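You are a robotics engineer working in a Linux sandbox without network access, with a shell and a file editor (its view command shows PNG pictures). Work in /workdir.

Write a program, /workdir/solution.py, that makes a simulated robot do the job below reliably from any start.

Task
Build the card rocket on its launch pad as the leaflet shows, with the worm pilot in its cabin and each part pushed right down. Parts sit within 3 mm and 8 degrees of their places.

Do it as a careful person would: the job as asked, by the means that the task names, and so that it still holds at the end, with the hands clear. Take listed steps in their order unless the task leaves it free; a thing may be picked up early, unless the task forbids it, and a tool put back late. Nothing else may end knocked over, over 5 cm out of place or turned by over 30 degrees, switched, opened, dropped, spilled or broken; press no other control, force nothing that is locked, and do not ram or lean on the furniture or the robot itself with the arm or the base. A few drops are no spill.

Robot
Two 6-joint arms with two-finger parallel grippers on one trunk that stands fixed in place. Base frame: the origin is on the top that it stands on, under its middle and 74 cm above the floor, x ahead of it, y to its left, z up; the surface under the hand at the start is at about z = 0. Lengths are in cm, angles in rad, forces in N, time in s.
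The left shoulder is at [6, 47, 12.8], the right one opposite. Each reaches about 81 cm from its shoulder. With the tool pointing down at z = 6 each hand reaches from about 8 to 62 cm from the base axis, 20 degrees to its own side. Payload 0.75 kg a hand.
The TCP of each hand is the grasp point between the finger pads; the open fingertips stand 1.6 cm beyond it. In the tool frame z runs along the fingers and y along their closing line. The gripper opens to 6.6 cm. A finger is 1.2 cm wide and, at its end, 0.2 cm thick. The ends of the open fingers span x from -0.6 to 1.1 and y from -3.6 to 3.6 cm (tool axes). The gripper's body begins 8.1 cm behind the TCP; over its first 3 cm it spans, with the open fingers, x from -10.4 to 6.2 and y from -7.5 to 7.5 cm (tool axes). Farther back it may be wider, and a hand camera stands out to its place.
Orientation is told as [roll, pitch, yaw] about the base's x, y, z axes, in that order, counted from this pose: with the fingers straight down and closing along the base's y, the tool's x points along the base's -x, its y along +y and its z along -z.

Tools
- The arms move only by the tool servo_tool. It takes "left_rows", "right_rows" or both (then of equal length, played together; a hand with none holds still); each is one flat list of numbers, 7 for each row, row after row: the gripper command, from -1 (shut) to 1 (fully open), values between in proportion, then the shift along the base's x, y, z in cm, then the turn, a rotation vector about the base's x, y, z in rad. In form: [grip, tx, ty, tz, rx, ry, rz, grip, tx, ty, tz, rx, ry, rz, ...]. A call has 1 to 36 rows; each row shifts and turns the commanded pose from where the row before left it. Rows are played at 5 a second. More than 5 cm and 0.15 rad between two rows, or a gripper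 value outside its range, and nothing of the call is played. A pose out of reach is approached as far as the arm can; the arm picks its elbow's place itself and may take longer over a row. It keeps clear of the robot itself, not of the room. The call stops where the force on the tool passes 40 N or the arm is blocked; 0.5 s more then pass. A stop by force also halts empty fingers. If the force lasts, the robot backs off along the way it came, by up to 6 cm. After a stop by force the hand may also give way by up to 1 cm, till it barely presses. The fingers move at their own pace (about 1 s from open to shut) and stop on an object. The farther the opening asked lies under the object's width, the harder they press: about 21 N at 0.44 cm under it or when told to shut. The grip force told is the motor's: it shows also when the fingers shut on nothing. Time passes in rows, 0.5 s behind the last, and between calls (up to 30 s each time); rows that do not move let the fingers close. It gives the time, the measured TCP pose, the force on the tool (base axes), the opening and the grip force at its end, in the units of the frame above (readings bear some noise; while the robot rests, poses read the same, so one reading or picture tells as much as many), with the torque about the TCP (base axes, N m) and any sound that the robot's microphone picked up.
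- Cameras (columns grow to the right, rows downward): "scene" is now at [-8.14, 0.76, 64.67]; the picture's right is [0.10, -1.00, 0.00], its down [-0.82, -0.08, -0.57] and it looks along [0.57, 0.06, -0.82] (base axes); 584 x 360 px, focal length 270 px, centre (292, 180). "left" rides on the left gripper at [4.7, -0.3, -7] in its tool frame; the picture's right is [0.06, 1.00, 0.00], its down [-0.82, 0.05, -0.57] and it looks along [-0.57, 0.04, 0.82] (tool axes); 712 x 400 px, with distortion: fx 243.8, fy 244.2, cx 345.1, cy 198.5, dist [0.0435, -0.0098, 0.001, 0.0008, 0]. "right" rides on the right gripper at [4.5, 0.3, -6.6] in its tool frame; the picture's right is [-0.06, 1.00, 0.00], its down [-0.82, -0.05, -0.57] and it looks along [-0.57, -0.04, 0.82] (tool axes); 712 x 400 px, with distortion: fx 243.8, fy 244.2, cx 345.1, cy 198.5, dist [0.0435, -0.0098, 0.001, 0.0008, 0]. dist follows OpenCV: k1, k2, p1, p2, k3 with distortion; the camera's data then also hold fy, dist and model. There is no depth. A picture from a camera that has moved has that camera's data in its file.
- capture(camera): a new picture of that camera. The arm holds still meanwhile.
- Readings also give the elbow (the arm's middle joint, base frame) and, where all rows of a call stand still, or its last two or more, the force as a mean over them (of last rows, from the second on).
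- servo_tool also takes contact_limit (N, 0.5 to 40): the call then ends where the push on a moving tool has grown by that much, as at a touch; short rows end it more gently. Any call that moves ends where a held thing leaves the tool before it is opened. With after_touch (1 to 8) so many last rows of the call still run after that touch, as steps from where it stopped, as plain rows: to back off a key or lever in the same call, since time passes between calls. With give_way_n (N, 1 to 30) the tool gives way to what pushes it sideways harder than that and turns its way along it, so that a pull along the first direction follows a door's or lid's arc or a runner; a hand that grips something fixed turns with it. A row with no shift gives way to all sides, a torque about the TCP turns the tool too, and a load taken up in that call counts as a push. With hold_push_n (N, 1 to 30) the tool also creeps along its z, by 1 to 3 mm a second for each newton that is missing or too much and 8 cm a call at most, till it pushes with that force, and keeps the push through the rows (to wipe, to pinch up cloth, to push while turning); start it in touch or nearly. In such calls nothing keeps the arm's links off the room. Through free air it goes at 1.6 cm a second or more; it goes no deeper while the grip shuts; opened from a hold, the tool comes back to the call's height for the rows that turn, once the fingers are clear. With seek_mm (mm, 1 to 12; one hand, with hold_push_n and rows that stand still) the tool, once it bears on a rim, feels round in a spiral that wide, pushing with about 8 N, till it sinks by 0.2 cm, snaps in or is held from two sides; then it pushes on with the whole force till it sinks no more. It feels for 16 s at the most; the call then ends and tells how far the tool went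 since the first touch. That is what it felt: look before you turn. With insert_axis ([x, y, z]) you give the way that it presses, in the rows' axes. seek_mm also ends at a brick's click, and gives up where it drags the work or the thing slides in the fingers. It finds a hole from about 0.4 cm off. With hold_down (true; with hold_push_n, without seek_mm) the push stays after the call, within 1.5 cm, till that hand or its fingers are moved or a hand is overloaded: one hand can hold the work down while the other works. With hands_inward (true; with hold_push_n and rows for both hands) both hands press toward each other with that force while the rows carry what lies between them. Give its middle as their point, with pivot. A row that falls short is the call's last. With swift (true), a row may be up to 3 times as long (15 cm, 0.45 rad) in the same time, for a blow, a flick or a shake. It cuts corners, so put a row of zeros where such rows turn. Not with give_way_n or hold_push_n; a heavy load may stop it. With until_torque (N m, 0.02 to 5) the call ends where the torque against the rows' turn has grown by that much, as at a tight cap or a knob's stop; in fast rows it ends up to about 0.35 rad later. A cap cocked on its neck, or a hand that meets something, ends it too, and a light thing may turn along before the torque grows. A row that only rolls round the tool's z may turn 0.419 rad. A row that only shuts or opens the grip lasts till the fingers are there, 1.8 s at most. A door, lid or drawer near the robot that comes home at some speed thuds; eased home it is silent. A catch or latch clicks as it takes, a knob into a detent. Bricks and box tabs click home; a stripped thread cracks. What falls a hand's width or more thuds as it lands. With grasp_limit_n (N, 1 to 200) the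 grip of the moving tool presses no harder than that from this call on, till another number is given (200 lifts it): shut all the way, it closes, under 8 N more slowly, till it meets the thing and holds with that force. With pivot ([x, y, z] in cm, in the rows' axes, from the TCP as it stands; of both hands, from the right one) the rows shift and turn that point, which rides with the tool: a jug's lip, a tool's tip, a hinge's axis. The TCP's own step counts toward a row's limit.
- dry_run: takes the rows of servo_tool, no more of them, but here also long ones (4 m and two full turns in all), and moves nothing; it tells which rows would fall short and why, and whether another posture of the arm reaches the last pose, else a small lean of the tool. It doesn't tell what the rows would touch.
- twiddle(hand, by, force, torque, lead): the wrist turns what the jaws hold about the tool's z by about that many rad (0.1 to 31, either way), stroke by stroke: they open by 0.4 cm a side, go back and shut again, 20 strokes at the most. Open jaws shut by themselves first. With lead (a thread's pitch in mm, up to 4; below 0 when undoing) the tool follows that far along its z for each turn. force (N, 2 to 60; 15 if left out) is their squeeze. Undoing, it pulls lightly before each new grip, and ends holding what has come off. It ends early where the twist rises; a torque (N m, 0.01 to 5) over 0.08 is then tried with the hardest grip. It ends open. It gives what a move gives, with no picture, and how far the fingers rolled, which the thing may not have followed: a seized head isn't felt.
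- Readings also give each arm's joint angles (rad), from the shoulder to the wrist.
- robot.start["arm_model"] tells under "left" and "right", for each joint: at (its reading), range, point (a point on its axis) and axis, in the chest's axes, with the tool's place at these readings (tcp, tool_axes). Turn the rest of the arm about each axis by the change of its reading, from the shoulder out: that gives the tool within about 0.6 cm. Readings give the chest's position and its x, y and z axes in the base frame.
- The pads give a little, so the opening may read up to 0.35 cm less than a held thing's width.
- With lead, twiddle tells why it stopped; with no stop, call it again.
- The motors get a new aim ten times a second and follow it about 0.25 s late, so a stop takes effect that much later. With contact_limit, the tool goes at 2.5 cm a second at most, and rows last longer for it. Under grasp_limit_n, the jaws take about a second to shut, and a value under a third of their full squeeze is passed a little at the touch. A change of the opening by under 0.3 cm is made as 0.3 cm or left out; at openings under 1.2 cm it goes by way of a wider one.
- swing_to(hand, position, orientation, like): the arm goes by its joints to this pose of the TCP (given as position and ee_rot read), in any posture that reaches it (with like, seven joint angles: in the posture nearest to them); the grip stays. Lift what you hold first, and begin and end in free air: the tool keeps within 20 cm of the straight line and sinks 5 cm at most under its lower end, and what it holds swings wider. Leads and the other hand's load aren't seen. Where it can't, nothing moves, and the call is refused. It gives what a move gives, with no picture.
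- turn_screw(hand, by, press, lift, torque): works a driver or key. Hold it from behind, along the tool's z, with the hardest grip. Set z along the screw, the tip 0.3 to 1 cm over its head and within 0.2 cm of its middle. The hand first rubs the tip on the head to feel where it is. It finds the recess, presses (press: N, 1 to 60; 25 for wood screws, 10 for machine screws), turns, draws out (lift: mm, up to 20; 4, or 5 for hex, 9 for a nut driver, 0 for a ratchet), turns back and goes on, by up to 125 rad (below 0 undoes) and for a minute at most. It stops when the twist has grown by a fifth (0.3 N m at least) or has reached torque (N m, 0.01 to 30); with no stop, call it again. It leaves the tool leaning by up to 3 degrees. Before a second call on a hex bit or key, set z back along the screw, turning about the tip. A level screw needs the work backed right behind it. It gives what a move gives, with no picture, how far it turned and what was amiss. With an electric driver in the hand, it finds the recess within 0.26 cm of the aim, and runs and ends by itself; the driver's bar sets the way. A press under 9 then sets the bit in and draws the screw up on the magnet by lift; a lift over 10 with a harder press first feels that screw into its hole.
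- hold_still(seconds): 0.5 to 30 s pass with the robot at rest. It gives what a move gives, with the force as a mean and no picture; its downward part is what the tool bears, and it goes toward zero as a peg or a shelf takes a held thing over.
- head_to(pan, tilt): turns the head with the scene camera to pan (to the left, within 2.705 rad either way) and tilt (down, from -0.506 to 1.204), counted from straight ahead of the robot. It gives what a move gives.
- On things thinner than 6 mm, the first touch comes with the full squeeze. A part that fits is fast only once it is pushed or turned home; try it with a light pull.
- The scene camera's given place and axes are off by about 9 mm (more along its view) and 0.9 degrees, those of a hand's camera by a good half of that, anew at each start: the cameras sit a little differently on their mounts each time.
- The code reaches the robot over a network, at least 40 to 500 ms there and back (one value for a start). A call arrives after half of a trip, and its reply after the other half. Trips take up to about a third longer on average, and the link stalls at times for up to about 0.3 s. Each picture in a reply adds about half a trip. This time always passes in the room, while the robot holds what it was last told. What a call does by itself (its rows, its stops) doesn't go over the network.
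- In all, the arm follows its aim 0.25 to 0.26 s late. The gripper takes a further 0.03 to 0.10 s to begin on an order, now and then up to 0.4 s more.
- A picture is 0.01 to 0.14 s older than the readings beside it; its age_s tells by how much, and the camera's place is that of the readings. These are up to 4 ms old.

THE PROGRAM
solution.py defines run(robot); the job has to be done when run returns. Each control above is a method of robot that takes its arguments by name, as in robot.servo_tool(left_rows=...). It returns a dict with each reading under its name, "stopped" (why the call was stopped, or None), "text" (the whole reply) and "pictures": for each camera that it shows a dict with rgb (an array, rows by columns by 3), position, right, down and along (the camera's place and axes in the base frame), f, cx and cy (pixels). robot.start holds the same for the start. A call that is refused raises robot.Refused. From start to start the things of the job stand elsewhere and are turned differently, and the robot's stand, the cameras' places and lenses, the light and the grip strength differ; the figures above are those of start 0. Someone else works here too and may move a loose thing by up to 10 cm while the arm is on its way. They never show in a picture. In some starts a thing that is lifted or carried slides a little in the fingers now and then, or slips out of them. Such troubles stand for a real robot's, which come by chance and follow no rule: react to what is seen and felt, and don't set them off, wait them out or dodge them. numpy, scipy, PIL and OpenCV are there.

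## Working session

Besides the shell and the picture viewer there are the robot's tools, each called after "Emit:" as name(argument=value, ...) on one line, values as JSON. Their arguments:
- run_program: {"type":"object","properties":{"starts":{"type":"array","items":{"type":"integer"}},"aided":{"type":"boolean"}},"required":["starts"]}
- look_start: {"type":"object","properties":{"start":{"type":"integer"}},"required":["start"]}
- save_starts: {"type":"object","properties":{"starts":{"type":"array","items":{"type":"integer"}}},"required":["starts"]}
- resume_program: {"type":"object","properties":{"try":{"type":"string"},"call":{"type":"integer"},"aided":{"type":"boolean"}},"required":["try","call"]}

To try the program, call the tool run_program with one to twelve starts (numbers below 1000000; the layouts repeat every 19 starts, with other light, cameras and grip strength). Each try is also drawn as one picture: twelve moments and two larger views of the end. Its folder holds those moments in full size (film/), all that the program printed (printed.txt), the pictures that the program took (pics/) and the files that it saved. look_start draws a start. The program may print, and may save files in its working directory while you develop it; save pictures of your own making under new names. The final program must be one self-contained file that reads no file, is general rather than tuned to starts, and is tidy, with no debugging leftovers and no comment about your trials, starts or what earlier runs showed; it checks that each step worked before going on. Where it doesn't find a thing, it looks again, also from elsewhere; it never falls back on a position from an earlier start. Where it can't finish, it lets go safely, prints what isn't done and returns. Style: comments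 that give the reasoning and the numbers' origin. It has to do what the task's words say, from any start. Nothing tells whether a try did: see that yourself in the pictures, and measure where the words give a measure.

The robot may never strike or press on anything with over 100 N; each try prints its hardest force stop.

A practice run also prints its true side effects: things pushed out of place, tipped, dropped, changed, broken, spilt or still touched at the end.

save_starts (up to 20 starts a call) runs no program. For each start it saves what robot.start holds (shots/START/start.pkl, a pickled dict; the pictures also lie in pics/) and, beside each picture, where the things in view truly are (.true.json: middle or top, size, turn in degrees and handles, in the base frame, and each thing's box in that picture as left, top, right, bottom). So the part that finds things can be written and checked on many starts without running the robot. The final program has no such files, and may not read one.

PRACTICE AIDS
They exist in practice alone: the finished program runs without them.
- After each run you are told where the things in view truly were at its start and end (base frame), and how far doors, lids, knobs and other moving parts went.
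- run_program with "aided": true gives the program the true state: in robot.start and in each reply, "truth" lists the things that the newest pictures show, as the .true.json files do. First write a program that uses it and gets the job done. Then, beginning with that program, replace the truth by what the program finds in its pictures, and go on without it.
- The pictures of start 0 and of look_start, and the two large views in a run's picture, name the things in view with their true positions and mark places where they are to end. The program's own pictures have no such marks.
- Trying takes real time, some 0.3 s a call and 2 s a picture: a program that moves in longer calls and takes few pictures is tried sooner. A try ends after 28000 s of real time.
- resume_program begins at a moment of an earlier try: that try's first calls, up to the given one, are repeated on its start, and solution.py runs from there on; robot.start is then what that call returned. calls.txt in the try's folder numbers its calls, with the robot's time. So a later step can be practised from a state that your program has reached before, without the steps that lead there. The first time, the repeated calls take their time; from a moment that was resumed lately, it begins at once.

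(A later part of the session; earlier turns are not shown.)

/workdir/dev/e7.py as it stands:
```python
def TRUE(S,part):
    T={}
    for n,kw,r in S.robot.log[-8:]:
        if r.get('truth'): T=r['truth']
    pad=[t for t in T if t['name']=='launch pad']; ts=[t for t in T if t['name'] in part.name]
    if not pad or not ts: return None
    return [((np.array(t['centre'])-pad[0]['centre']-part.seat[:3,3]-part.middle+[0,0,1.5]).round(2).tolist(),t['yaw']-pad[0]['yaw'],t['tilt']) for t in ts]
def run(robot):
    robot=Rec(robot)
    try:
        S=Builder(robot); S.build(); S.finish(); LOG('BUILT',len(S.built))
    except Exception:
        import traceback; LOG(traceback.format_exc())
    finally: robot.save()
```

View /workdir/v/a.png

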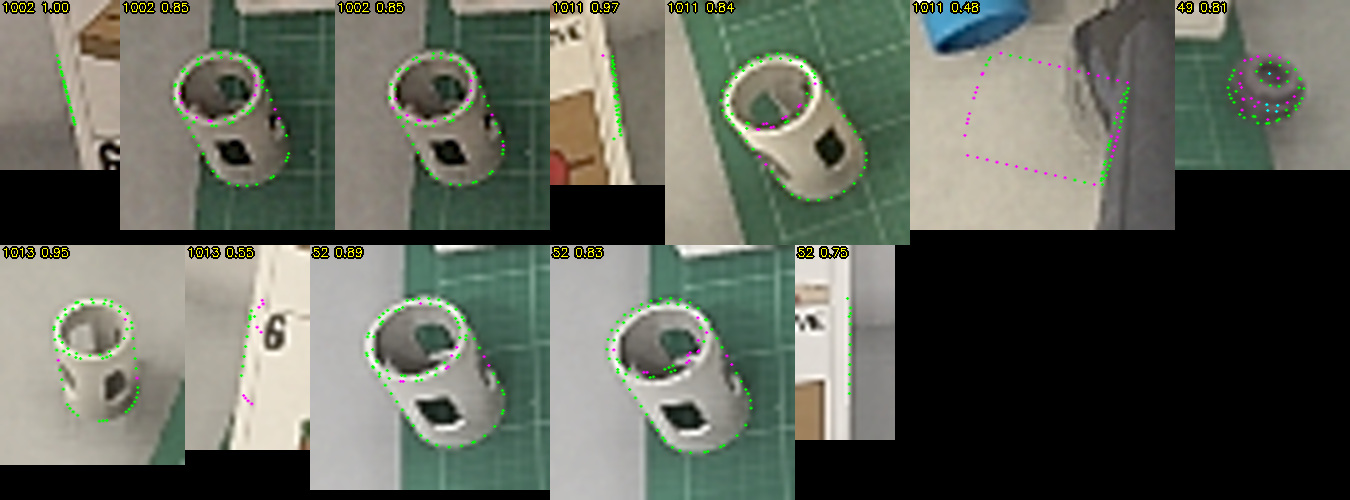

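```bash
cd /workdir; wc -l dev/p[0-9]_*.py dev/e7.py dev/rec.py; ls runs | tail -5
```

```text
   99 dev/p1_geo.py
  106 dev/p2_shape.py
  176 dev/p3_parts.py
  256 dev/p4_view.py
  299 dev/p5_arm.py
  150 dev/p6_room.py
  355 dev/p7_see.py
  141 dev/p8_plan.py
  313 dev/p9_job.py
   14 dev/e7.py
   27 dev/rec.py
 1936 total
028_start15
028_start16
028_start5
028_start6
028_start7
```

```bash
cd /workdir/dev; cat p7_see.py
```

```text
# ---------------------------------------------------------------- finding things

SEEN = 0.6                      # the share of its outline that shows that a thing is there
AGREEMENT = loose(0.2, 0.007)   # of two camera poses, after the calibration


class Survey(Room):
    """Calibrates the arms and cameras on the pad, and finds the things."""

    def __init__(self, robot):
        super().__init__(robot)
        self.head_error = pose()        # the head camera's true pose in its given one

    def look_round(self):
        for arm in self.arms:
            self.park(arm)
        view = View(self.robot.capture(camera="scene")["pictures"]["scene"])
        view.pose = view.pose @ self.head_error
        return view

    def overviews(self):
        """Pictures of the table: the head's, then the hands', which see behind things."""
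        yield self.look_round()
        for (x, y), arm in itertools.product([(0, 5), (-8, 25), (-28, 18)], self.arms):
            spot = apply(self.board, [x, math.copysign(y, arm.shoulder[1]), 0])
            self.park(self.other(arm))
            if self.aim(arm, spot, 28, arm.azimuth(spot), 0.4, margin=4):
                yield arm.look()

    def bodies(self, without=()):
        """All that is known and can hide something."""
        return [Body(FITTINGS, self.board)] + [Body(thing.plain, thing.pose)
                                               for thing in self.things(without)]

    def find_board(self, view):
        """The mat is the largest green patch. The leaflet hides its far edge."""
        green = cv2.morphologyEx((view.likeness[MAT] > 0.5).astype(np.uint8), cv2.MORPH_CLOSE,
                                 np.ones((3, 3)))
        count, labels, stats, _ = cv2.connectedComponentsWithStats(green)
        if count < 2:
            raise Trouble("the board is not in sight")
        pixels = np.argwhere(labels == 1 + stats[1:, cv2.CC_STAT_AREA].argmax())[:, ::-1]
        rays, eye = view.rays(pixels) @ view.pose[:3, :3].T, view.pose[:3, 3]
        points = eye + rays * (MAT_TOP - eye[2]) / rays[:, 2:]
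        yaw = wrap(math.radians(cv2.minAreaRect(points[:, :2].astype(np.float32))[2]), math.pi / 2)
        low, high = np.percentile(points @ turn(yaw * Z), [0.5, 99.5], axis=0)
        T = pose(turn(yaw * Z)) @ pose(at=[low[0] + MAT_HALF[0], (low[1] + high[1]) / 2, 0])
        mat = Body(MAT_SHAPE, T, loose(2.0, 0, yaw=0.05, rise=0))
        fit = Fit([view], [mat], [Body(FITTINGS, T, carrier=mat)], reaches=(8, 6, 5, 4))
        self.board = fit.pose(mat)

    def likely_spots(self, thing, view):
        """The free places on the table where the view shows most of a thing's colour."""
        like = np.clip(5 * view.likeness[thing.paint] - 4, 0, 1)
        if thing.paint == WHITE:        # so is the table, but it is plain
            grey = view.rgb.mean(2)
            like = like * np.clip(np.abs(grey - cv2.GaussianBlur(grey, (0, 0), 2)) / 12, 0, 1)
        grid = np.stack(np.meshgrid(np.arange(-3, 62.0), np.arange(-45, 46.0), 0), -1)[:, :, 0]
        grid[..., 2] = self.floor(grid, thing) + min(thing.half[2], 2.4)
        seen = apply(inverse(view.pose), grid)
        heat = cv2.remap(cv2.GaussianBlur(like, (0, 0), 1.5), view.project(seen).astype(np.float32),
                         None, cv2.INTER_LINEAR) * (seen[..., 2] > 5)
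        # What is known already may have the same colour: the leaflet's drawings above all.
        lit = heat > 0.02
        known = [(body.shape, inverse(view.pose) @ body.pose) for body in self.bodies([thing])]
        depth, paint = cast(known + view.fingers, seen[lit] / seen[lit][:, 2:])
        heat[lit] *= (depth > seen[lit][:, 2]) & (paint != thing.paint)
        heat = cv2.GaussianBlur(heat, (0, 0), 0.5 * thing.half[0])
        peaks = (heat == cv2.dilate(heat, np.ones((7, 7)))) & (heat > max(0.03, 0.3 * heat.max()))
        return grid[peaks][np.argsort(-heat[peaks])][:6]

    def stood(self, thing, R, ray_from, ray_to):
        """The pose at which a thing so turned rests with its middle on a ray."""
        rise = -((thing.plain.points - thing.middle) @ R[2]).min()
        centre = ray_to
        for _ in range(2):
            share = (self.floor(centre, thing) + rise - ray_from[2]) / (ray_to[2] - ray_from[2])
            centre = ray_from + share * (ray_to - ray_from)
        return pose(R, centre - R @ thing.middle)

    def refit(self, thing, T, views, reaches=(8, 5, 3, 2, 2)):
        """Fit a thing that rests near a pose: the share of its outline found, and its pose."""
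        if thing is self.pad:
            spread = loose(1.0, 0, yaw=0.1, rise=0)
        else:
            spread = loose(0.5, 0.15, yaw=0 if thing.round else 0.1)
        body = Body(thing.plain, T, spread)
        fit = Fit(views, [body], self.bodies([thing]), reaches, spacing=2.0)
        share = min(fit.found(body, view) for view in views)
        for view in views:
            view.pose = fit.pose(view)
        return share, fit.pose(body)

    def search_at(self, thing, view, spot):
        """Try each way of resting near a spot: the share found and the pose of the best."""
        hiding, eye, tries = self.bodies([thing]), view.pose[:3, 3], []
        for R in thing.attitudes(heading(self.board[:, 0])):
            T, merit = slide_over(view, thing.plain, self.stood(thing, R, eye, spot), hiding, 3)
            tries.append((merit, self.stood(thing, R, eye, apply(T, thing.middle))))
        reach = round(2 + 0.5 * view.focal[0] / length(spot - eye))     # half a centimetre
        # Far off, several ways look alike; upright is the likeliest.
        tries.sort(key=lambda entry: -entry[0] - 0.15 * (tilt_of(entry[1]) < 0.1))
        return max((self.refit(thing, T, [view], (reach, 3, 2, 2)) for _, T in tries[:5]),
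                   key=lambda entry: entry[0] + 0.2 / reach * math.cos(tilt_of(entry[1])))

    def could_be(self, thing, T):
        """Whether a pose is free for a thing: not inside another, nor in or behind the leaflet."""
        taken = [other.solid() for other in self.things([thing]) if other not in self.built]
        leaflet = box(self.board @ LEAFLET, [-1, -21, -2], [30, 21, 40])
        return clearance(apply(T, [thing.middle]), taken + self.fixtures() + [leaflet]) > 0

    def search(self, thing, view):
        """The poses at which a view may show a thing, the likeliest first."""
        finds = []
        for rank, spot in enumerate(self.likely_spots(thing, view)):
            share, T = self.search_at(thing, view, spot)
            LOG('  spot', thing.name, spot, share, apply(T, thing.middle))
            if share > SEEN - 0.1 and self.could_be(thing, T):
                finds.append((share - 0.03 * rank, T))
        return [T for _, T in sorted(finds, key=first, reverse=True)]

    def gone(self, thing, view):
        if thing.pose is None:
            return True
        share, T = self.refit(thing, thing.pose, [view], (3, 2, 2))
        LOG('  there', thing.name, share, apply(T, thing.middle) - thing.centre)
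        # The head camera places the pad to 2 mm, the small parts to 5 mm.
        limit = 0.5 if thing is self.pad else 1.0
        return share < SEEN or length(apply(T, thing.middle) - thing.centre) > limit

    def update(self, view):
        """See where the pad and the loose parts are now; somebody may have moved them."""
        if self.gone(self.pad, view):
            self.find_pad(view)
        lost = {part: part.pose for part in self.parts[len(self.built):]
                if not self.holder(part) and self.gone(part, view)}
        for part in lost:
            part.pose = None
        # The cabin comes last, as it is the likeliest to be mistaken. What shows nowhere may
        # just be hidden, so the arms go on keeping clear of its place.
        for part in sorted(lost, key=lambda part: part.paint == WHITE):
            part.pose = next(iter(self.search(part, view)), lost[part])

    def move_pad(self, T):
        """The pad stands at a new place on the mat, and the rocket with it."""
        yaw = heading(T[:, 0])
        if self.pad.pose is not None:
            before = heading(self.pad.pose[:, 0])
            yaw = before + wrap(yaw - before, self.pad.period)
        T = pose(turn(yaw * Z), [T[0, 3], T[1, 3], MAT_TOP])
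        for part in self.built:
            part.pose = T @ inverse(self.pad.pose) @ part.pose
        self.pad.pose = T

    def find_pad(self, head_view):
        for view in itertools.chain([head_view], self.overviews()):
            for T in self.search(self.pad, view):
                return self.move_pad(T)
        raise Trouble("the launch pad is not in sight")

    def fit_fingers(self, arm):
        """Where the camera sits on the hand, from the fingers: it is off by up to 2 cm."""
        view, fits = arm.first_view, []
        bodies = [Body(*finger) for finger in arm.fingers(pose(), FINGER_ENDS)]
        view.spread = loose(0.4, 0.01, rise=0.8)
        for along in (-1.6, -0.8, 0, 0.8, 1.6):
            view.pose = arm.given_mount @ pose(at=along * Z)
            fit = Fit([view], bodies, reaches=(16, 12, 8, 5, 3, 2))
            fits.append((np.mean([fit.found(body) for body in bodies]), fit.pose(view), fit.normal))
        share, mount, normal = max(fits, key=first)
        LOG('fingers', arm.side, share, gap(pose(), inverse(arm.given_mount) @ mount))
        if share < 0.4:
            mount, normal = arm.given_mount, np.eye(6)
        return (gap(pose(), inverse(arm.given_mount) @ mount),
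                np.linalg.cholesky(normal).T / view.spread)

    def sight_pad(self, view):
        """The pad's pose in a hand camera's view, or None."""
        hiding = self.bodies([self.pad])
        tries = [slide_over(view, self.pad.plain, turned(self.pad.pose, a * Z), hiding, 3)
                 for a in (-0.08, -0.04, 0, 0.04, 0.08)]
        body = Body(self.pad.plain, max(tries, key=lambda entry: entry[1])[0], loose(1.0, 0.05))
        fit = Fit([view], [body], hiding, reaches=(12, 8, 5, 3, 2, 2))
        LOG('sight', fit.found(body), len(fit.hits(body)), gap(self.pad.pose, fit.pose(body)))
        return inverse(view.pose) @ fit.pose(body) if fit.found(body) > SEEN else None

    @staticmethod
    def ripple(view, seen):
        """How much the brightness of the pad's top changes along its x and y; least along the grain."""
        side = np.r_[np.arange(-6.5, -1, 0.25), np.arange(1, 6.5, 0.25)]     # beside the slots
        grid = np.stack(np.meshgrid(side, side, PAD_HEIGHT), -1)[:, :, 0]
        here, *beside = (view.colours(view.project(apply(seen, grid + step))).mean(2)
                         for step in (0 * X, 0.3 * X, 0.3 * Y))
        return np.median(np.abs(np.array(beside) - here), axis=(1, 2))

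    def adjust(self, sightings, mounts):
        """Find the joint offsets, camera mounts and pad pose that explain the sightings best."""
        before = self.pad.pose

        def misses(x):
            for arm, values in zip(self.arms, x[3:].reshape(2, 12)):
                arm.offsets, arm.mount_error = values[:6].copy(), values[6:].copy()
            self.pad.pose = before @ pose(turn(x[2] * Z), [x[0], x[1], 0])
            return np.array([gap(arm.chain(read + arm.offsets)[0] @ arm.mount @ seen,
                                 self.pad.pose) for arm, read, seen in sightings])

        def residuals(x):
            # Sightings repeat to about 0.7 mm and 0.004 rad; offsets are a few degrees at most.
            return np.concatenate(
                [(misses(x) / np.repeat([0.07, 0.004], 3)).ravel()]
                + [np.r_[arm.offsets / 0.04, 0.5 * sureness @ (arm.mount_error - mount)]
                   for arm, (mount, sureness) in zip(self.arms, mounts)])
        x = np.concatenate([np.zeros(3)] + [np.r_[a.offsets, a.mount_error] for a in self.arms])
        left = misses(least_squares(residuals, x, loss="soft_l1", x_scale="jac", max_nfev=12).x)
        # All else was placed by the head camera as the pad was, so it moves along.
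        change = self.pad.pose @ inverse(before)
        self.board = change @ self.board
        for part in self.things([self.pad]):
            part.pose = change @ part.pose
        return left

    def calibrate_arms(self, mounts):
        """The joints read off by fixed angles. Views of the pad from all round tell them.

        Returns how much the pad's top ripples along its x and y in these views.
        """
        sightings, ripple = [], np.zeros(2)
        for arm in self.arms:
            for k, (distance, yaw, lean, roll) in enumerate([
                    (32, 0, 0.4, 0), (26, 0.7, 0.3, 0.25), (28, 0.3, 0.85, -0.1),
                    (22, -0.3, 0.7, 0.3), (24, -0.8, 0.3, -0.25), (21, 0, 0.1, 0),
                    (34, 0.1, 0.6, -0.35)]):
                top = apply(self.pad.pose, PAD_HEIGHT * Z)
                # Till the first views are in, the hand may be 5 cm from where it seems to be.
                if not self.aim(arm, top, distance, arm.azimuth(top) + yaw, lean, roll,
                                margin=max(6 - 2 * k, 3)):
                    continue
                view = arm.look()
                seen = self.sight_pad(view)
                if seen is not None:
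                    sightings.append((arm, view.read, seen))
                    ripple += self.ripple(view, seen)
                    misses = self.adjust(sightings, mounts)
            self.park(arm)
            if sum(entry[0] is arm for entry in sightings) < 6:
                raise Trouble("the launch pad was not where it had been seen")
        LOG('calib', len(sightings), np.abs(misses).max(0), misses.std(0))
        for arm in self.arms:
            LOG(arm.side, np.degrees(arm.offsets), arm.mount_error)
        if np.abs(misses[:, :3]).max() > 0.4:
            raise Trouble("the views of the launch pad do not agree")
        return ripple

    def calibrate_head(self, view, change):
        """Set the head camera right by the pad, whose place the hands have changed."""
        given = view.pose
        view.pose, view.spread = change @ given, loose(1.5, 0.02, rise=3.0)
        pad, mat = Body(self.pad.plain, self.pad.pose), Body(MAT_SHAPE, self.board)
        mat.spread = loose(1.0, 0, yaw=0.03, rise=0)
        hiding = [Body(FITTINGS, self.board, carrier=mat)] + self.bodies([self.pad])[1:]
        fit = Fit([view], [pad, mat], hiding, reaches=(6, 4, 4, 3, 3, 2, 2), spacing=2.0)
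        LOG('head', fit.found(pad), fit.found(mat), gap(given, fit.pose(view)))
        self.head_error, self.board = inverse(given) @ fit.pose(view), fit.pose(mat)

    def orient_pad(self, ripple):
        """As in the leaflet, the red card follows the grain (x) and the pilot faces us (y)."""
        LOG('grain', ripple)
        T = turned(self.pad.pose, math.pi / 2 * (ripple[0] > ripple[1]) * Z)
        self.pad.pose = turned(T, math.pi * (T[0, 1] > 0) * Z)

    def prepare(self):
        """Find the board and the things on it, and calibrate both arms and all three cameras."""
        mounts = [self.fit_fingers(arm) for arm in self.arms]
        for arm, (mount, _) in zip(self.arms, mounts):
            arm.offsets, arm.mount_error = np.zeros(6), mount
        self.head_error, self.pad.pose = pose(), None
        view = self.look_round()
        self.find_board(view)
        self.update(view)
        pad_seen = self.pad.pose
        ripple = self.calibrate_arms(mounts)
        self.calibrate_head(view, self.pad.pose @ inverse(pad_seen))
        if self.gone(self.pad, self.look_round()):
            raise Trouble("the launch pad was moved while the hands looked at it")
        self.orient_pad(ripple)

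    def spin(self, part, T, views, hiding):
        """Turn a round part about its axis till its slits, windows or eyes are where they show."""
        paints = sorted([part.paint, WHITE if part.faced else ANY])

        def merit(angle):
            body = Body(part.shape, T @ pose(turn(angle * Z)))
            fit = Fit(views, [body], hiding, reaches=(2,), spacing=1.5)
            return sum((outline.weight[(np.sort(outline.paints) == paints).all(1)] - 0.2).sum()
                       for outline in fit.outlines)
        angles = np.arange(0, part.period, min(0.15, part.period / 16))
        merits = np.array([merit(angle) for angle in angles])
        LOG('spin', part.name, merits.max() - np.median(merits), merits.round().astype(int).tolist())
        return T @ pose(turn(angles[merits.argmax()] * Z))

    def inspect(self, part):
        """Look at a part closely from two sides. False if it is not where it was seen."""
        T, views, hiding = part.pose, [], self.bodies([part])
        arm = min(self.arms, key=lambda arm: length(arm.shoulder - part.centre))
        self.park(self.other(arm))
        arm.set_opening(FULL_OPENING)
        # From the robot's side first, where the cards in their racks show their faces.
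        side = math.copysign(1, arm.shoulder[1])
        for distance, yaw, lean in ((20, 0.8 * side, 0.5), (17, -0.4 * side * part.round, 0.3)):
            spot = apply(T, part.middle)
            if not self.aim(arm, spot, distance, arm.azimuth(spot) + yaw, lean):
                return False
            views.append(arm.look())
            if len(views) == 2:
                views[0].spread = AGREEMENT
                share, T = self.refit(part, T, views)
            else:
                # It most likely rests on the table; if not, it may be as it was last seen.
                tries = [] if self.on_rocket(T) else [self.search_at(part, views[0], spot)]
                T = slide_over(views[0], part.plain, T, hiding, 1.5)[0]
                share, T = max(tries + [self.refit(part, T, views)],
                               key=lambda entry: min(entry[0], 0.75))
            LOG('inspect', part.name, share, apply(T, part.middle), math.degrees(tilt_of(T)))
            # Many things in the room are white or grey, so those parts must match better.
            if share < (0.65 if part.paint in (WHITE, GREY) else 0.5) or not self.could_be(part, T):
                return False
        if part.marked:
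            T = self.spin(part, T, views, hiding)
        # The pilot's face may have been turned away, so it gets a look from where it seems to be.
        if part.faced and tilt_of(T) < 0.5 and self.aim(arm, spot, 14, heading(-T[:, 0]), 0.3):
            views[1].spread = AGREEMENT
            views.append(arm.look())
            T = self.spin(part, self.refit(part, T, views)[1], views, hiding)
        part.pose, part.views = T, views
        return True

    def whereabouts(self, part):
        """Poses at which a part may be: as last seen, fallen into place, as seen from elsewhere."""
        if part.pose is not None:
            yield part.pose
        if part.tried:
            yield self.pad.pose @ part.seat
        for view in self.overviews():
            part.pose = None
            yield from self.search(part, view)[:2]

    def locate(self, part):
        """Find a part's exact pose."""
        for part.pose in self.whereabouts(part):
            if self.inspect(part):
                return
        part.pose = None
        raise Trouble(f"the {part.name} is not in sight")
```

```bash
cd /workdir/dev; cat p4_view.py; cat t75.sh; cat t75.py; cat t76.py
```

```text
# ---------------------------------------------------------------- pictures

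FIXED = np.zeros(6)


def loose(shift, tilt, yaw=None, rise=None):
    """How far (standard deviations) a fit may shift and turn something in its own axes."""
    return np.array([shift, shift, shift if rise is None else rise,
                     tilt, tilt, tilt if yaw is None else yaw], float)


class Body:
    """A shape at a pose. A fit may move it by `spread`, and moves it along with its carrier."""

    def __init__(self, shape, T, spread=FIXED, carrier=None):
        self.shape, self.pose, self.spread, self.carrier = shape, T, spread, carrier


class View(Body):
    """One picture with its lens, its camera's pose and each paint's likeness."""

    def __init__(self, picture, white=None):
        axes = np.column_stack([picture[k] for k in ("right", "down", "along")])
        super().__init__(None, pose(Rotation.from_matrix(axes).as_matrix(), picture["position"]))
        self.fingers = []               # (shape, pose in the camera) of what rides with it
        self.rgb = np.asarray(picture["rgb"], np.float32)
        self.focal = np.array([picture["f"], picture.get("fy", picture["f"])], float)
        # The lens data count from the picture's corner, the arrays from the first pixel's middle.
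        self.centre = np.array([picture["cx"], picture["cy"]], float) - 0.5
        self.dist = np.array(picture.get("dist", np.zeros(5)), float)
        self.size = np.array(self.rgb.shape[1::-1])
        self.white = self.find_white() if white is None else white
        self.likeness = paint_likeness(cv2.GaussianBlur(self.rgb, (0, 0), 0.7) / self.white)

    def find_white(self):
        """The camera's colour cast, from the table, wall and paper, which are bright and grey."""
        pixels = self.rgb[::3, ::3].reshape(-1, 3)
        top = pixels.max(1)
        pale = (top > 90) & (top < 245) & (pixels.min(1) > 0.65 * top)
        pale &= pixels[:, 0] > 0.9 * pixels[:, 1]
        if pale.sum() < 100:
            return np.ones(3, np.float32)
        return np.median(pixels[pale] / pixels[pale, 1:2], axis=0)

    def project(self, points):
        depth = np.maximum(points[..., 2], 1e-3)
        x, y = points[..., 0] / depth, points[..., 1] / depth
        k1, k2, p1, p2, k3 = self.dist
        r2 = np.minimum(x * x + y * y, 3.5)     # the lens formula folds back beyond the corners
        gain = 1 + r2 * (k1 + r2 * (k2 + r2 * k3))
        return np.stack([x * gain + 2 * p1 * x * y + p2 * (r2 + 2 * x * x),
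                         y * gain + 2 * p2 * x * y + p1 * (r2 + 2 * y * y)],
                        -1) * self.focal + self.centre

    def rays(self, pixels):
        flat = ((np.asarray(pixels, float) - self.centre) / self.focal).reshape(-1, 1, 2)
        flat = cv2.undistortPoints(flat, np.eye(3), self.dist).reshape(-1, 2)
        return np.column_stack([flat, np.ones(len(flat))])

    def holds(self, pixels, margin=3):
        return ((pixels > margin) & (pixels < self.size - 1 - margin)).all(-1)

    def colours(self, pixels):
        return cv2.remap(self.rgb, pixels.astype(np.float32), None, cv2.INTER_CUBIC,
                         borderMode=cv2.BORDER_REPLICATE)

    def suits(self, own, other, pixels):
        """How well pixels suit one side of an edge between two paints."""
        column, row = np.moveaxis(np.clip(np.rint(pixels), 0, self.size - 1).astype(int), -1, 0)
        return np.where(own == NONE, 1 - OWN_COLOUR[other] * self.likeness[other, row, column],
                        self.likeness[own, row, column])


def cast(bodies, rays):
    """Depth and paint of the first face on each ray. Bodies: (shape, pose in the camera)."""
    depth, paint = np.full(len(rays), np.inf), np.full(len(rays), NONE)
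    for shape, T in bodies:
        a, b, c = np.moveaxis(apply(T, shape.triangles), 1, 0)
        ab = np.cross(a, b)
        volume = (ab * c).sum(1)
        front = np.flatnonzero(volume < 0)
        a, b, c = a[front], b[front], c[front]
        u, v, w = rays @ ab[front].T, rays @ np.cross(b, c).T, rays @ np.cross(c, a).T
        ray, face = np.nonzero((u < 0) & (v < 0) & (w < 0))
        hit = volume[front[face]] / (u[ray, face] + v[ray, face] + w[ray, face])
        order = np.argsort(-hit)
        order = order[hit[order] < depth[ray[order]]]
        depth[ray[order]] = hit[order]
        paint[ray[order]] = shape.triangle_paints[front[face[order]]]
    return depth, paint


class Outline:
    """Points along the edges of one body that a view should show, with the paints beside them."""

    def __init__(self, view, shape, T, bodies, spacing=3.0):
        lines, paints = shape.lines(inverse(T)[:3, 3])
        ends = apply(T, lines)
        pixels = np.minimum(np.linalg.norm(np.diff(view.project(ends), axis=1)[:, 0], axis=1), 600)
        total = np.r_[0, np.cumsum(pixels + 1e-6)]
        steps = np.arange(spacing / 2, total[-1], spacing)
        line = np.searchsorted(total, steps) - 1
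        share = ((steps - total[line]) / (pixels[line] + 1e-6))[:, None]
        points = lines[line, 0] * (1 - share) + lines[line, 1] * share
        seen = apply(T, points)
        at = view.project(seen)
        along = unit(view.project(seen + 0.01 * unit(ends[line, 1] - ends[line, 0])) - at)
        across = np.column_stack([-along[:, 1], along[:, 0]])
        paints = paints[line]
        keep = np.flatnonzero(view.holds(at) & (seen[:, 2] > 1))
        if len(keep):
            rays = [seen[keep] / seen[keep, 2:]] + [
                view.rays(at[keep] + step * across[keep]) for step in (-1.8, 1.8)]
            depth, paint = cast(bodies, np.concatenate(rays))
            beside = paint.reshape(3, -1)[1:].T
            paints[keep] = np.where(paints[keep] < 0, beside, paints[keep])
            shown = depth[:len(keep)] > seen[keep, 2] - 0.08
            if FINGER not in shape.triangle_paints:
                shown &= (beside != FINGER).all(1)
            keep = keep[shown & (paints[keep] != NONE).any(1)]
        self.view, self.points, self.at = view, points[keep], at[keep]
        self.along, self.across, self.paints = along[keep], across[keep], paints[keep]
        # Edges within one paint are mostly faint; but the white cabin's rim is its clearest line.
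        self.crease = (self.paints[:, 0] == self.paints[:, 1]) & (self.paints[:, 0] != WHITE)

    def strength(self, offsets):
        """How sharp and how well coloured an edge lies at offsets across each point.

        The offsets are half a pixel apart; the outermost four on each side get no answer.
        """
        spots = self.at[:, None] + offsets[:, None] * self.across[:, None]
        lanes = [self.view.colours(spots + step * self.along[:, None]) for step in (-1.2, 0, 1.2)]
        colours, change = sum(lanes) / 3, (lanes[2] - lanes[0]) / 2.4
        slope = np.linalg.norm(colours[:, 6:-2] - colours[:, 2:-6]
                               + colours[:, 5:-3] - colours[:, 3:-5], axis=2) / 3
        # An edge that crosses this one at over 30 degrees is another's.
        askew = np.linalg.norm(change[:, 3:-5] + change[:, 5:-3], axis=2) / (2 * slope + 1e-6)
        left, right = self.paints[:, :1], self.paints[:, 1:]
        return slope, (self.view.suits(left, right, spots[:, :-8])
                       * self.view.suits(right, left, spots[:, 8:]) / (1 + (askew / 0.58) ** 4))

    def match(self, reach):
        """Find each point's edge within reach (pixels): its offset and a weight from 0 to 1."""
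        self.offset, self.weight = np.zeros((2, len(self.at)))
        if not len(self.at):
            return
        offsets = np.arange(-reach - 2.5, reach + 2.6, 0.5)
        slope, suits = self.strength(offsets)
        before, here, after = slope[:, :-2], slope[:, 1:-1], slope[:, 2:]
        offsets = offsets[5:-5]
        # Picture grain makes slopes of about 2 grey levels a pixel, true edges of 5 to 50.
        merit = ((here >= before) & (here > after)) * suits[:, 1:-1] * here ** 2 / (here ** 2 + 25)
        best = (np.arange(len(merit)),
                (merit * here ** 0.3 / (1 + (1.5 * offsets / reach) ** 2)).argmax(1))
        bend = np.minimum(before[best] - 2 * here[best] + after[best], -1e-6)
        self.offset = offsets[best[1]] + np.clip(0.25 * (before - after)[best] / bend, -0.25, 0.25)
        self.weight = merit[best] * np.where(self.crease, 0.5 * (reach <= 3), 1.0)

    def errors(self, T):
        moved = self.view.project(apply(T, self.points)) - self.at
        return (moved * self.across).sum(1) - self.offset


class Fit:
    """Least-squares fit of bodies and cameras, so that the bodies' edges fall on the pictures'.

    Edges are sought within each of the reaches (pixels) in turn. `hiding` only covers things.
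    """

    def __init__(self, views, bodies, hiding=(), reaches=(8, 5, 3, 2, 2), spacing=3.0):
        self.movable = [thing for thing in [*views, *bodies] if thing.spread.any()]
        self.spread = np.concatenate([thing.spread for thing in self.movable] + [[]])
        self.pairs = list(itertools.product(views, bodies))
        self.x = np.zeros(len(self.spread))     # in units of the spread
        for reach in reaches:
            self.outlines = []
            for view in views:
                seen = [(body.shape, self.in_view(view, body, self.x))
                        for body in [*bodies, *hiding]]
                self.outlines += [Outline(view, *own, seen + view.fingers, spacing)
                                  for own in seen[:len(bodies)]]
            for outline in self.outlines:
                outline.match(reach)
            if self.movable:
                self.improve(reach)

    def improve(self, reach):
        weight = np.concatenate([outline.weight for outline in self.outlines])
        error = self.errors(self.x)
        slopes = np.column_stack([(self.errors(self.x + step) - error) * 1e3 if spread
                                  else 0 * error for step, spread
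                                  in zip(1e-3 * np.eye(len(self.x)), self.spread)])
        step = np.zeros(len(self.x))
        for tolerance in np.geomspace(reach, max(reach / 4, 0.5), 6):
            # Neighbouring points err together, so each counts as if it were a pixel out.
            w = weight / (1 + ((error + slopes @ step) / tolerance) ** 2) ** 2
            w = w / max(1, reach / 3) ** 2
            self.normal = slopes.T @ (w[:, None] * slopes) + np.eye(len(step))
            step = -np.linalg.solve(self.normal, slopes.T @ (w * error) + self.x)
        self.x = self.x + step

    def pose(self, thing, x=None):
        x = self.x if x is None else x
        T = thing.pose
        if thing in self.movable:
            T = T @ nudge((x * self.spread)[6 * self.movable.index(thing):])
        if thing.carrier:
            T = self.pose(thing.carrier, x) @ inverse(thing.carrier.pose) @ T
        return T

    def in_view(self, view, body, x):
        return inverse(self.pose(view, x)) @ self.pose(body, x)

    def errors(self, x):
        return np.concatenate([outline.errors(self.in_view(*pair, x))
                               for outline, pair in zip(self.outlines, self.pairs)])

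    def hits(self, body, view=None):
        """For each point of a body's outline, whether an edge lies where the fit puts it."""
        return np.concatenate([
            ((outline.weight > 0.2) & (np.abs(outline.errors(self.in_view(*pair, self.x))) < 1))[
                ~outline.crease]
            for outline, pair in zip(self.outlines, self.pairs)
            if pair[1] is body and view in (None, pair[0])])

    def found(self, body, view=None):
        """The share of a body's outline that was found; a dozen points are too few to tell."""
        hits = self.hits(body, view)
        return hits.sum() / max(len(hits), 16)


def slide_over(view, shape, T, hiding, reach):
    """Slide a body across the view by up to `reach` (cm): its best pose and merit (0 to 1)."""
    to_camera = inverse(view.pose)
    T = to_camera @ T
    bodies = [(shape, T)] + [(body.shape, to_camera @ body.pose) for body in hiding]
    middle = apply(T, shape.points.mean(0))
    scale = view.focal[0] / max(middle[2], 1)   # pixels to the cm
    stride = max(1, round(reach * scale / 10))
    outline = Outline(view, shape, T, bodies + view.fingers, spacing=2.0 + stride)
    use = ~outline.crease
    if use.sum() < 8:
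        return view.pose @ T, 0.0
    at, across, paints = outline.at[use], outline.across[use], outline.paints[use]
    steps = stride * np.arange(-10, 11)
    shifts = np.stack(np.meshgrid(steps, steps), -1).reshape(-1, 2)
    sides = [at[:, None] + shifts + k * (1 + 0.7 * stride) * across[:, None] for k in (-1, 1)]
    contrast = ((view.colours(sides[0]) - view.colours(sides[1])) ** 2).sum(2)
    merit = contrast / (contrast + 15 ** 2)
    for k in (0, 1):
        merit = merit * view.suits(paints[:, k, None], paints[:, 1 - k, None], sides[k])
    merit = merit.mean(0)
    ray = view.rays(view.project(middle) + shifts[merit.argmax()])[0]
    return view.pose @ shifted(T, unit(ray) * length(middle) - middle), float(merit.max())


o=$1; shift; python3 t75.py 0 2 "$@" > /tmp/i0.txt & python3 t75.py 1 2 "$@" > /tmp/i1.txt; wait; cat /tmp/i0.txt /tmp/i1.txt | sort > /tmp/$o.txt
python3 - /tmp/$o.txt <<'PY'
import sys,collections,numpy as np
D=collections.defaultdict(list)
for l in open(sys.argv[1]): w=l.split(); D[w[2]].append(w)
for k,W in D.items(): print(k,len(W),'not first:',[(w[0],w[1],w[3],w[4],w[5]) for w in W if w[3]!='0'],'true',np.sort([float(w[4]) for w in W])[:6],'false',np.sort([float(w[5]) for w in W])[::-1][:6])
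PY
"head camera: does search put the true place first? args: shard nshards"
from vset import *
import kit; kit.LOG=lambda *a:None
sh,ns=int(sys.argv[1]),int(sys.argv[2]); names=sys.argv[3:]
for run in runs()[sh::ns]:
    S=restore(run)
    for c,pics,reads,T in S.D['heads'][:3:2]:
        v=scene(S,pics,reads,T); row=[]
        for p in S.parts[len(S.built):]:
            if p.pose is None or not any(n in p.name for n in names): continue
            true=p.centre; keep=p.pose; p.pose=None; out=[]
            kit.LOG=lambda *a: out.append(a)
            F=S.search(p,v); d=[length((apply(P,p.middle)-true)[:2]) for P in F]; rank=next((k for k,x in enumerate(d) if x<1.5),-1)
            good=[o[3] for o in out if length((o[4]-true)[:2])<1.5]; bad=[o[3] for o in out if any(np.allclose(o[4],apply(P,p.middle)) for P,x in zip(F,d) if x>=1.5)]
            print(run[4:],c,p.name.replace(' ','_'),rank,'%.2f %.2f'%(max(good+[0]),max(bad+[0])),flush=True); p.pose=keep
from vset import *
import kit
ims=[]
for run,c0,name in [('025_start1002',36,'cabin tube'),('025_start1011',36,'cabin tube'),('023_start49',36,'cabin deck'),('025_start1013',71,'cabin tube'),('023_start52',36,'cabin tube')]:
    S=restore(run); c,pics,reads,T=min(S.D['heads'],key=lambda h:abs(h[0]-c0))
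    v=scene(S,pics,reads,T); p=[q for q in S.parts if q.name==name][0]; print(run,p.centre); p.pose=None
    for P in S.search(p,v)[:3]:
        b=Body(p.plain,P); f=Fit([v],[b],S.bodies([p]),reaches=(2,),spacing=2.); ims.append(draw(v,f.outlines,k=5,pad=10,text='%s %.2f'%(run[9:],f.found(b))))
sheet(ims)
```

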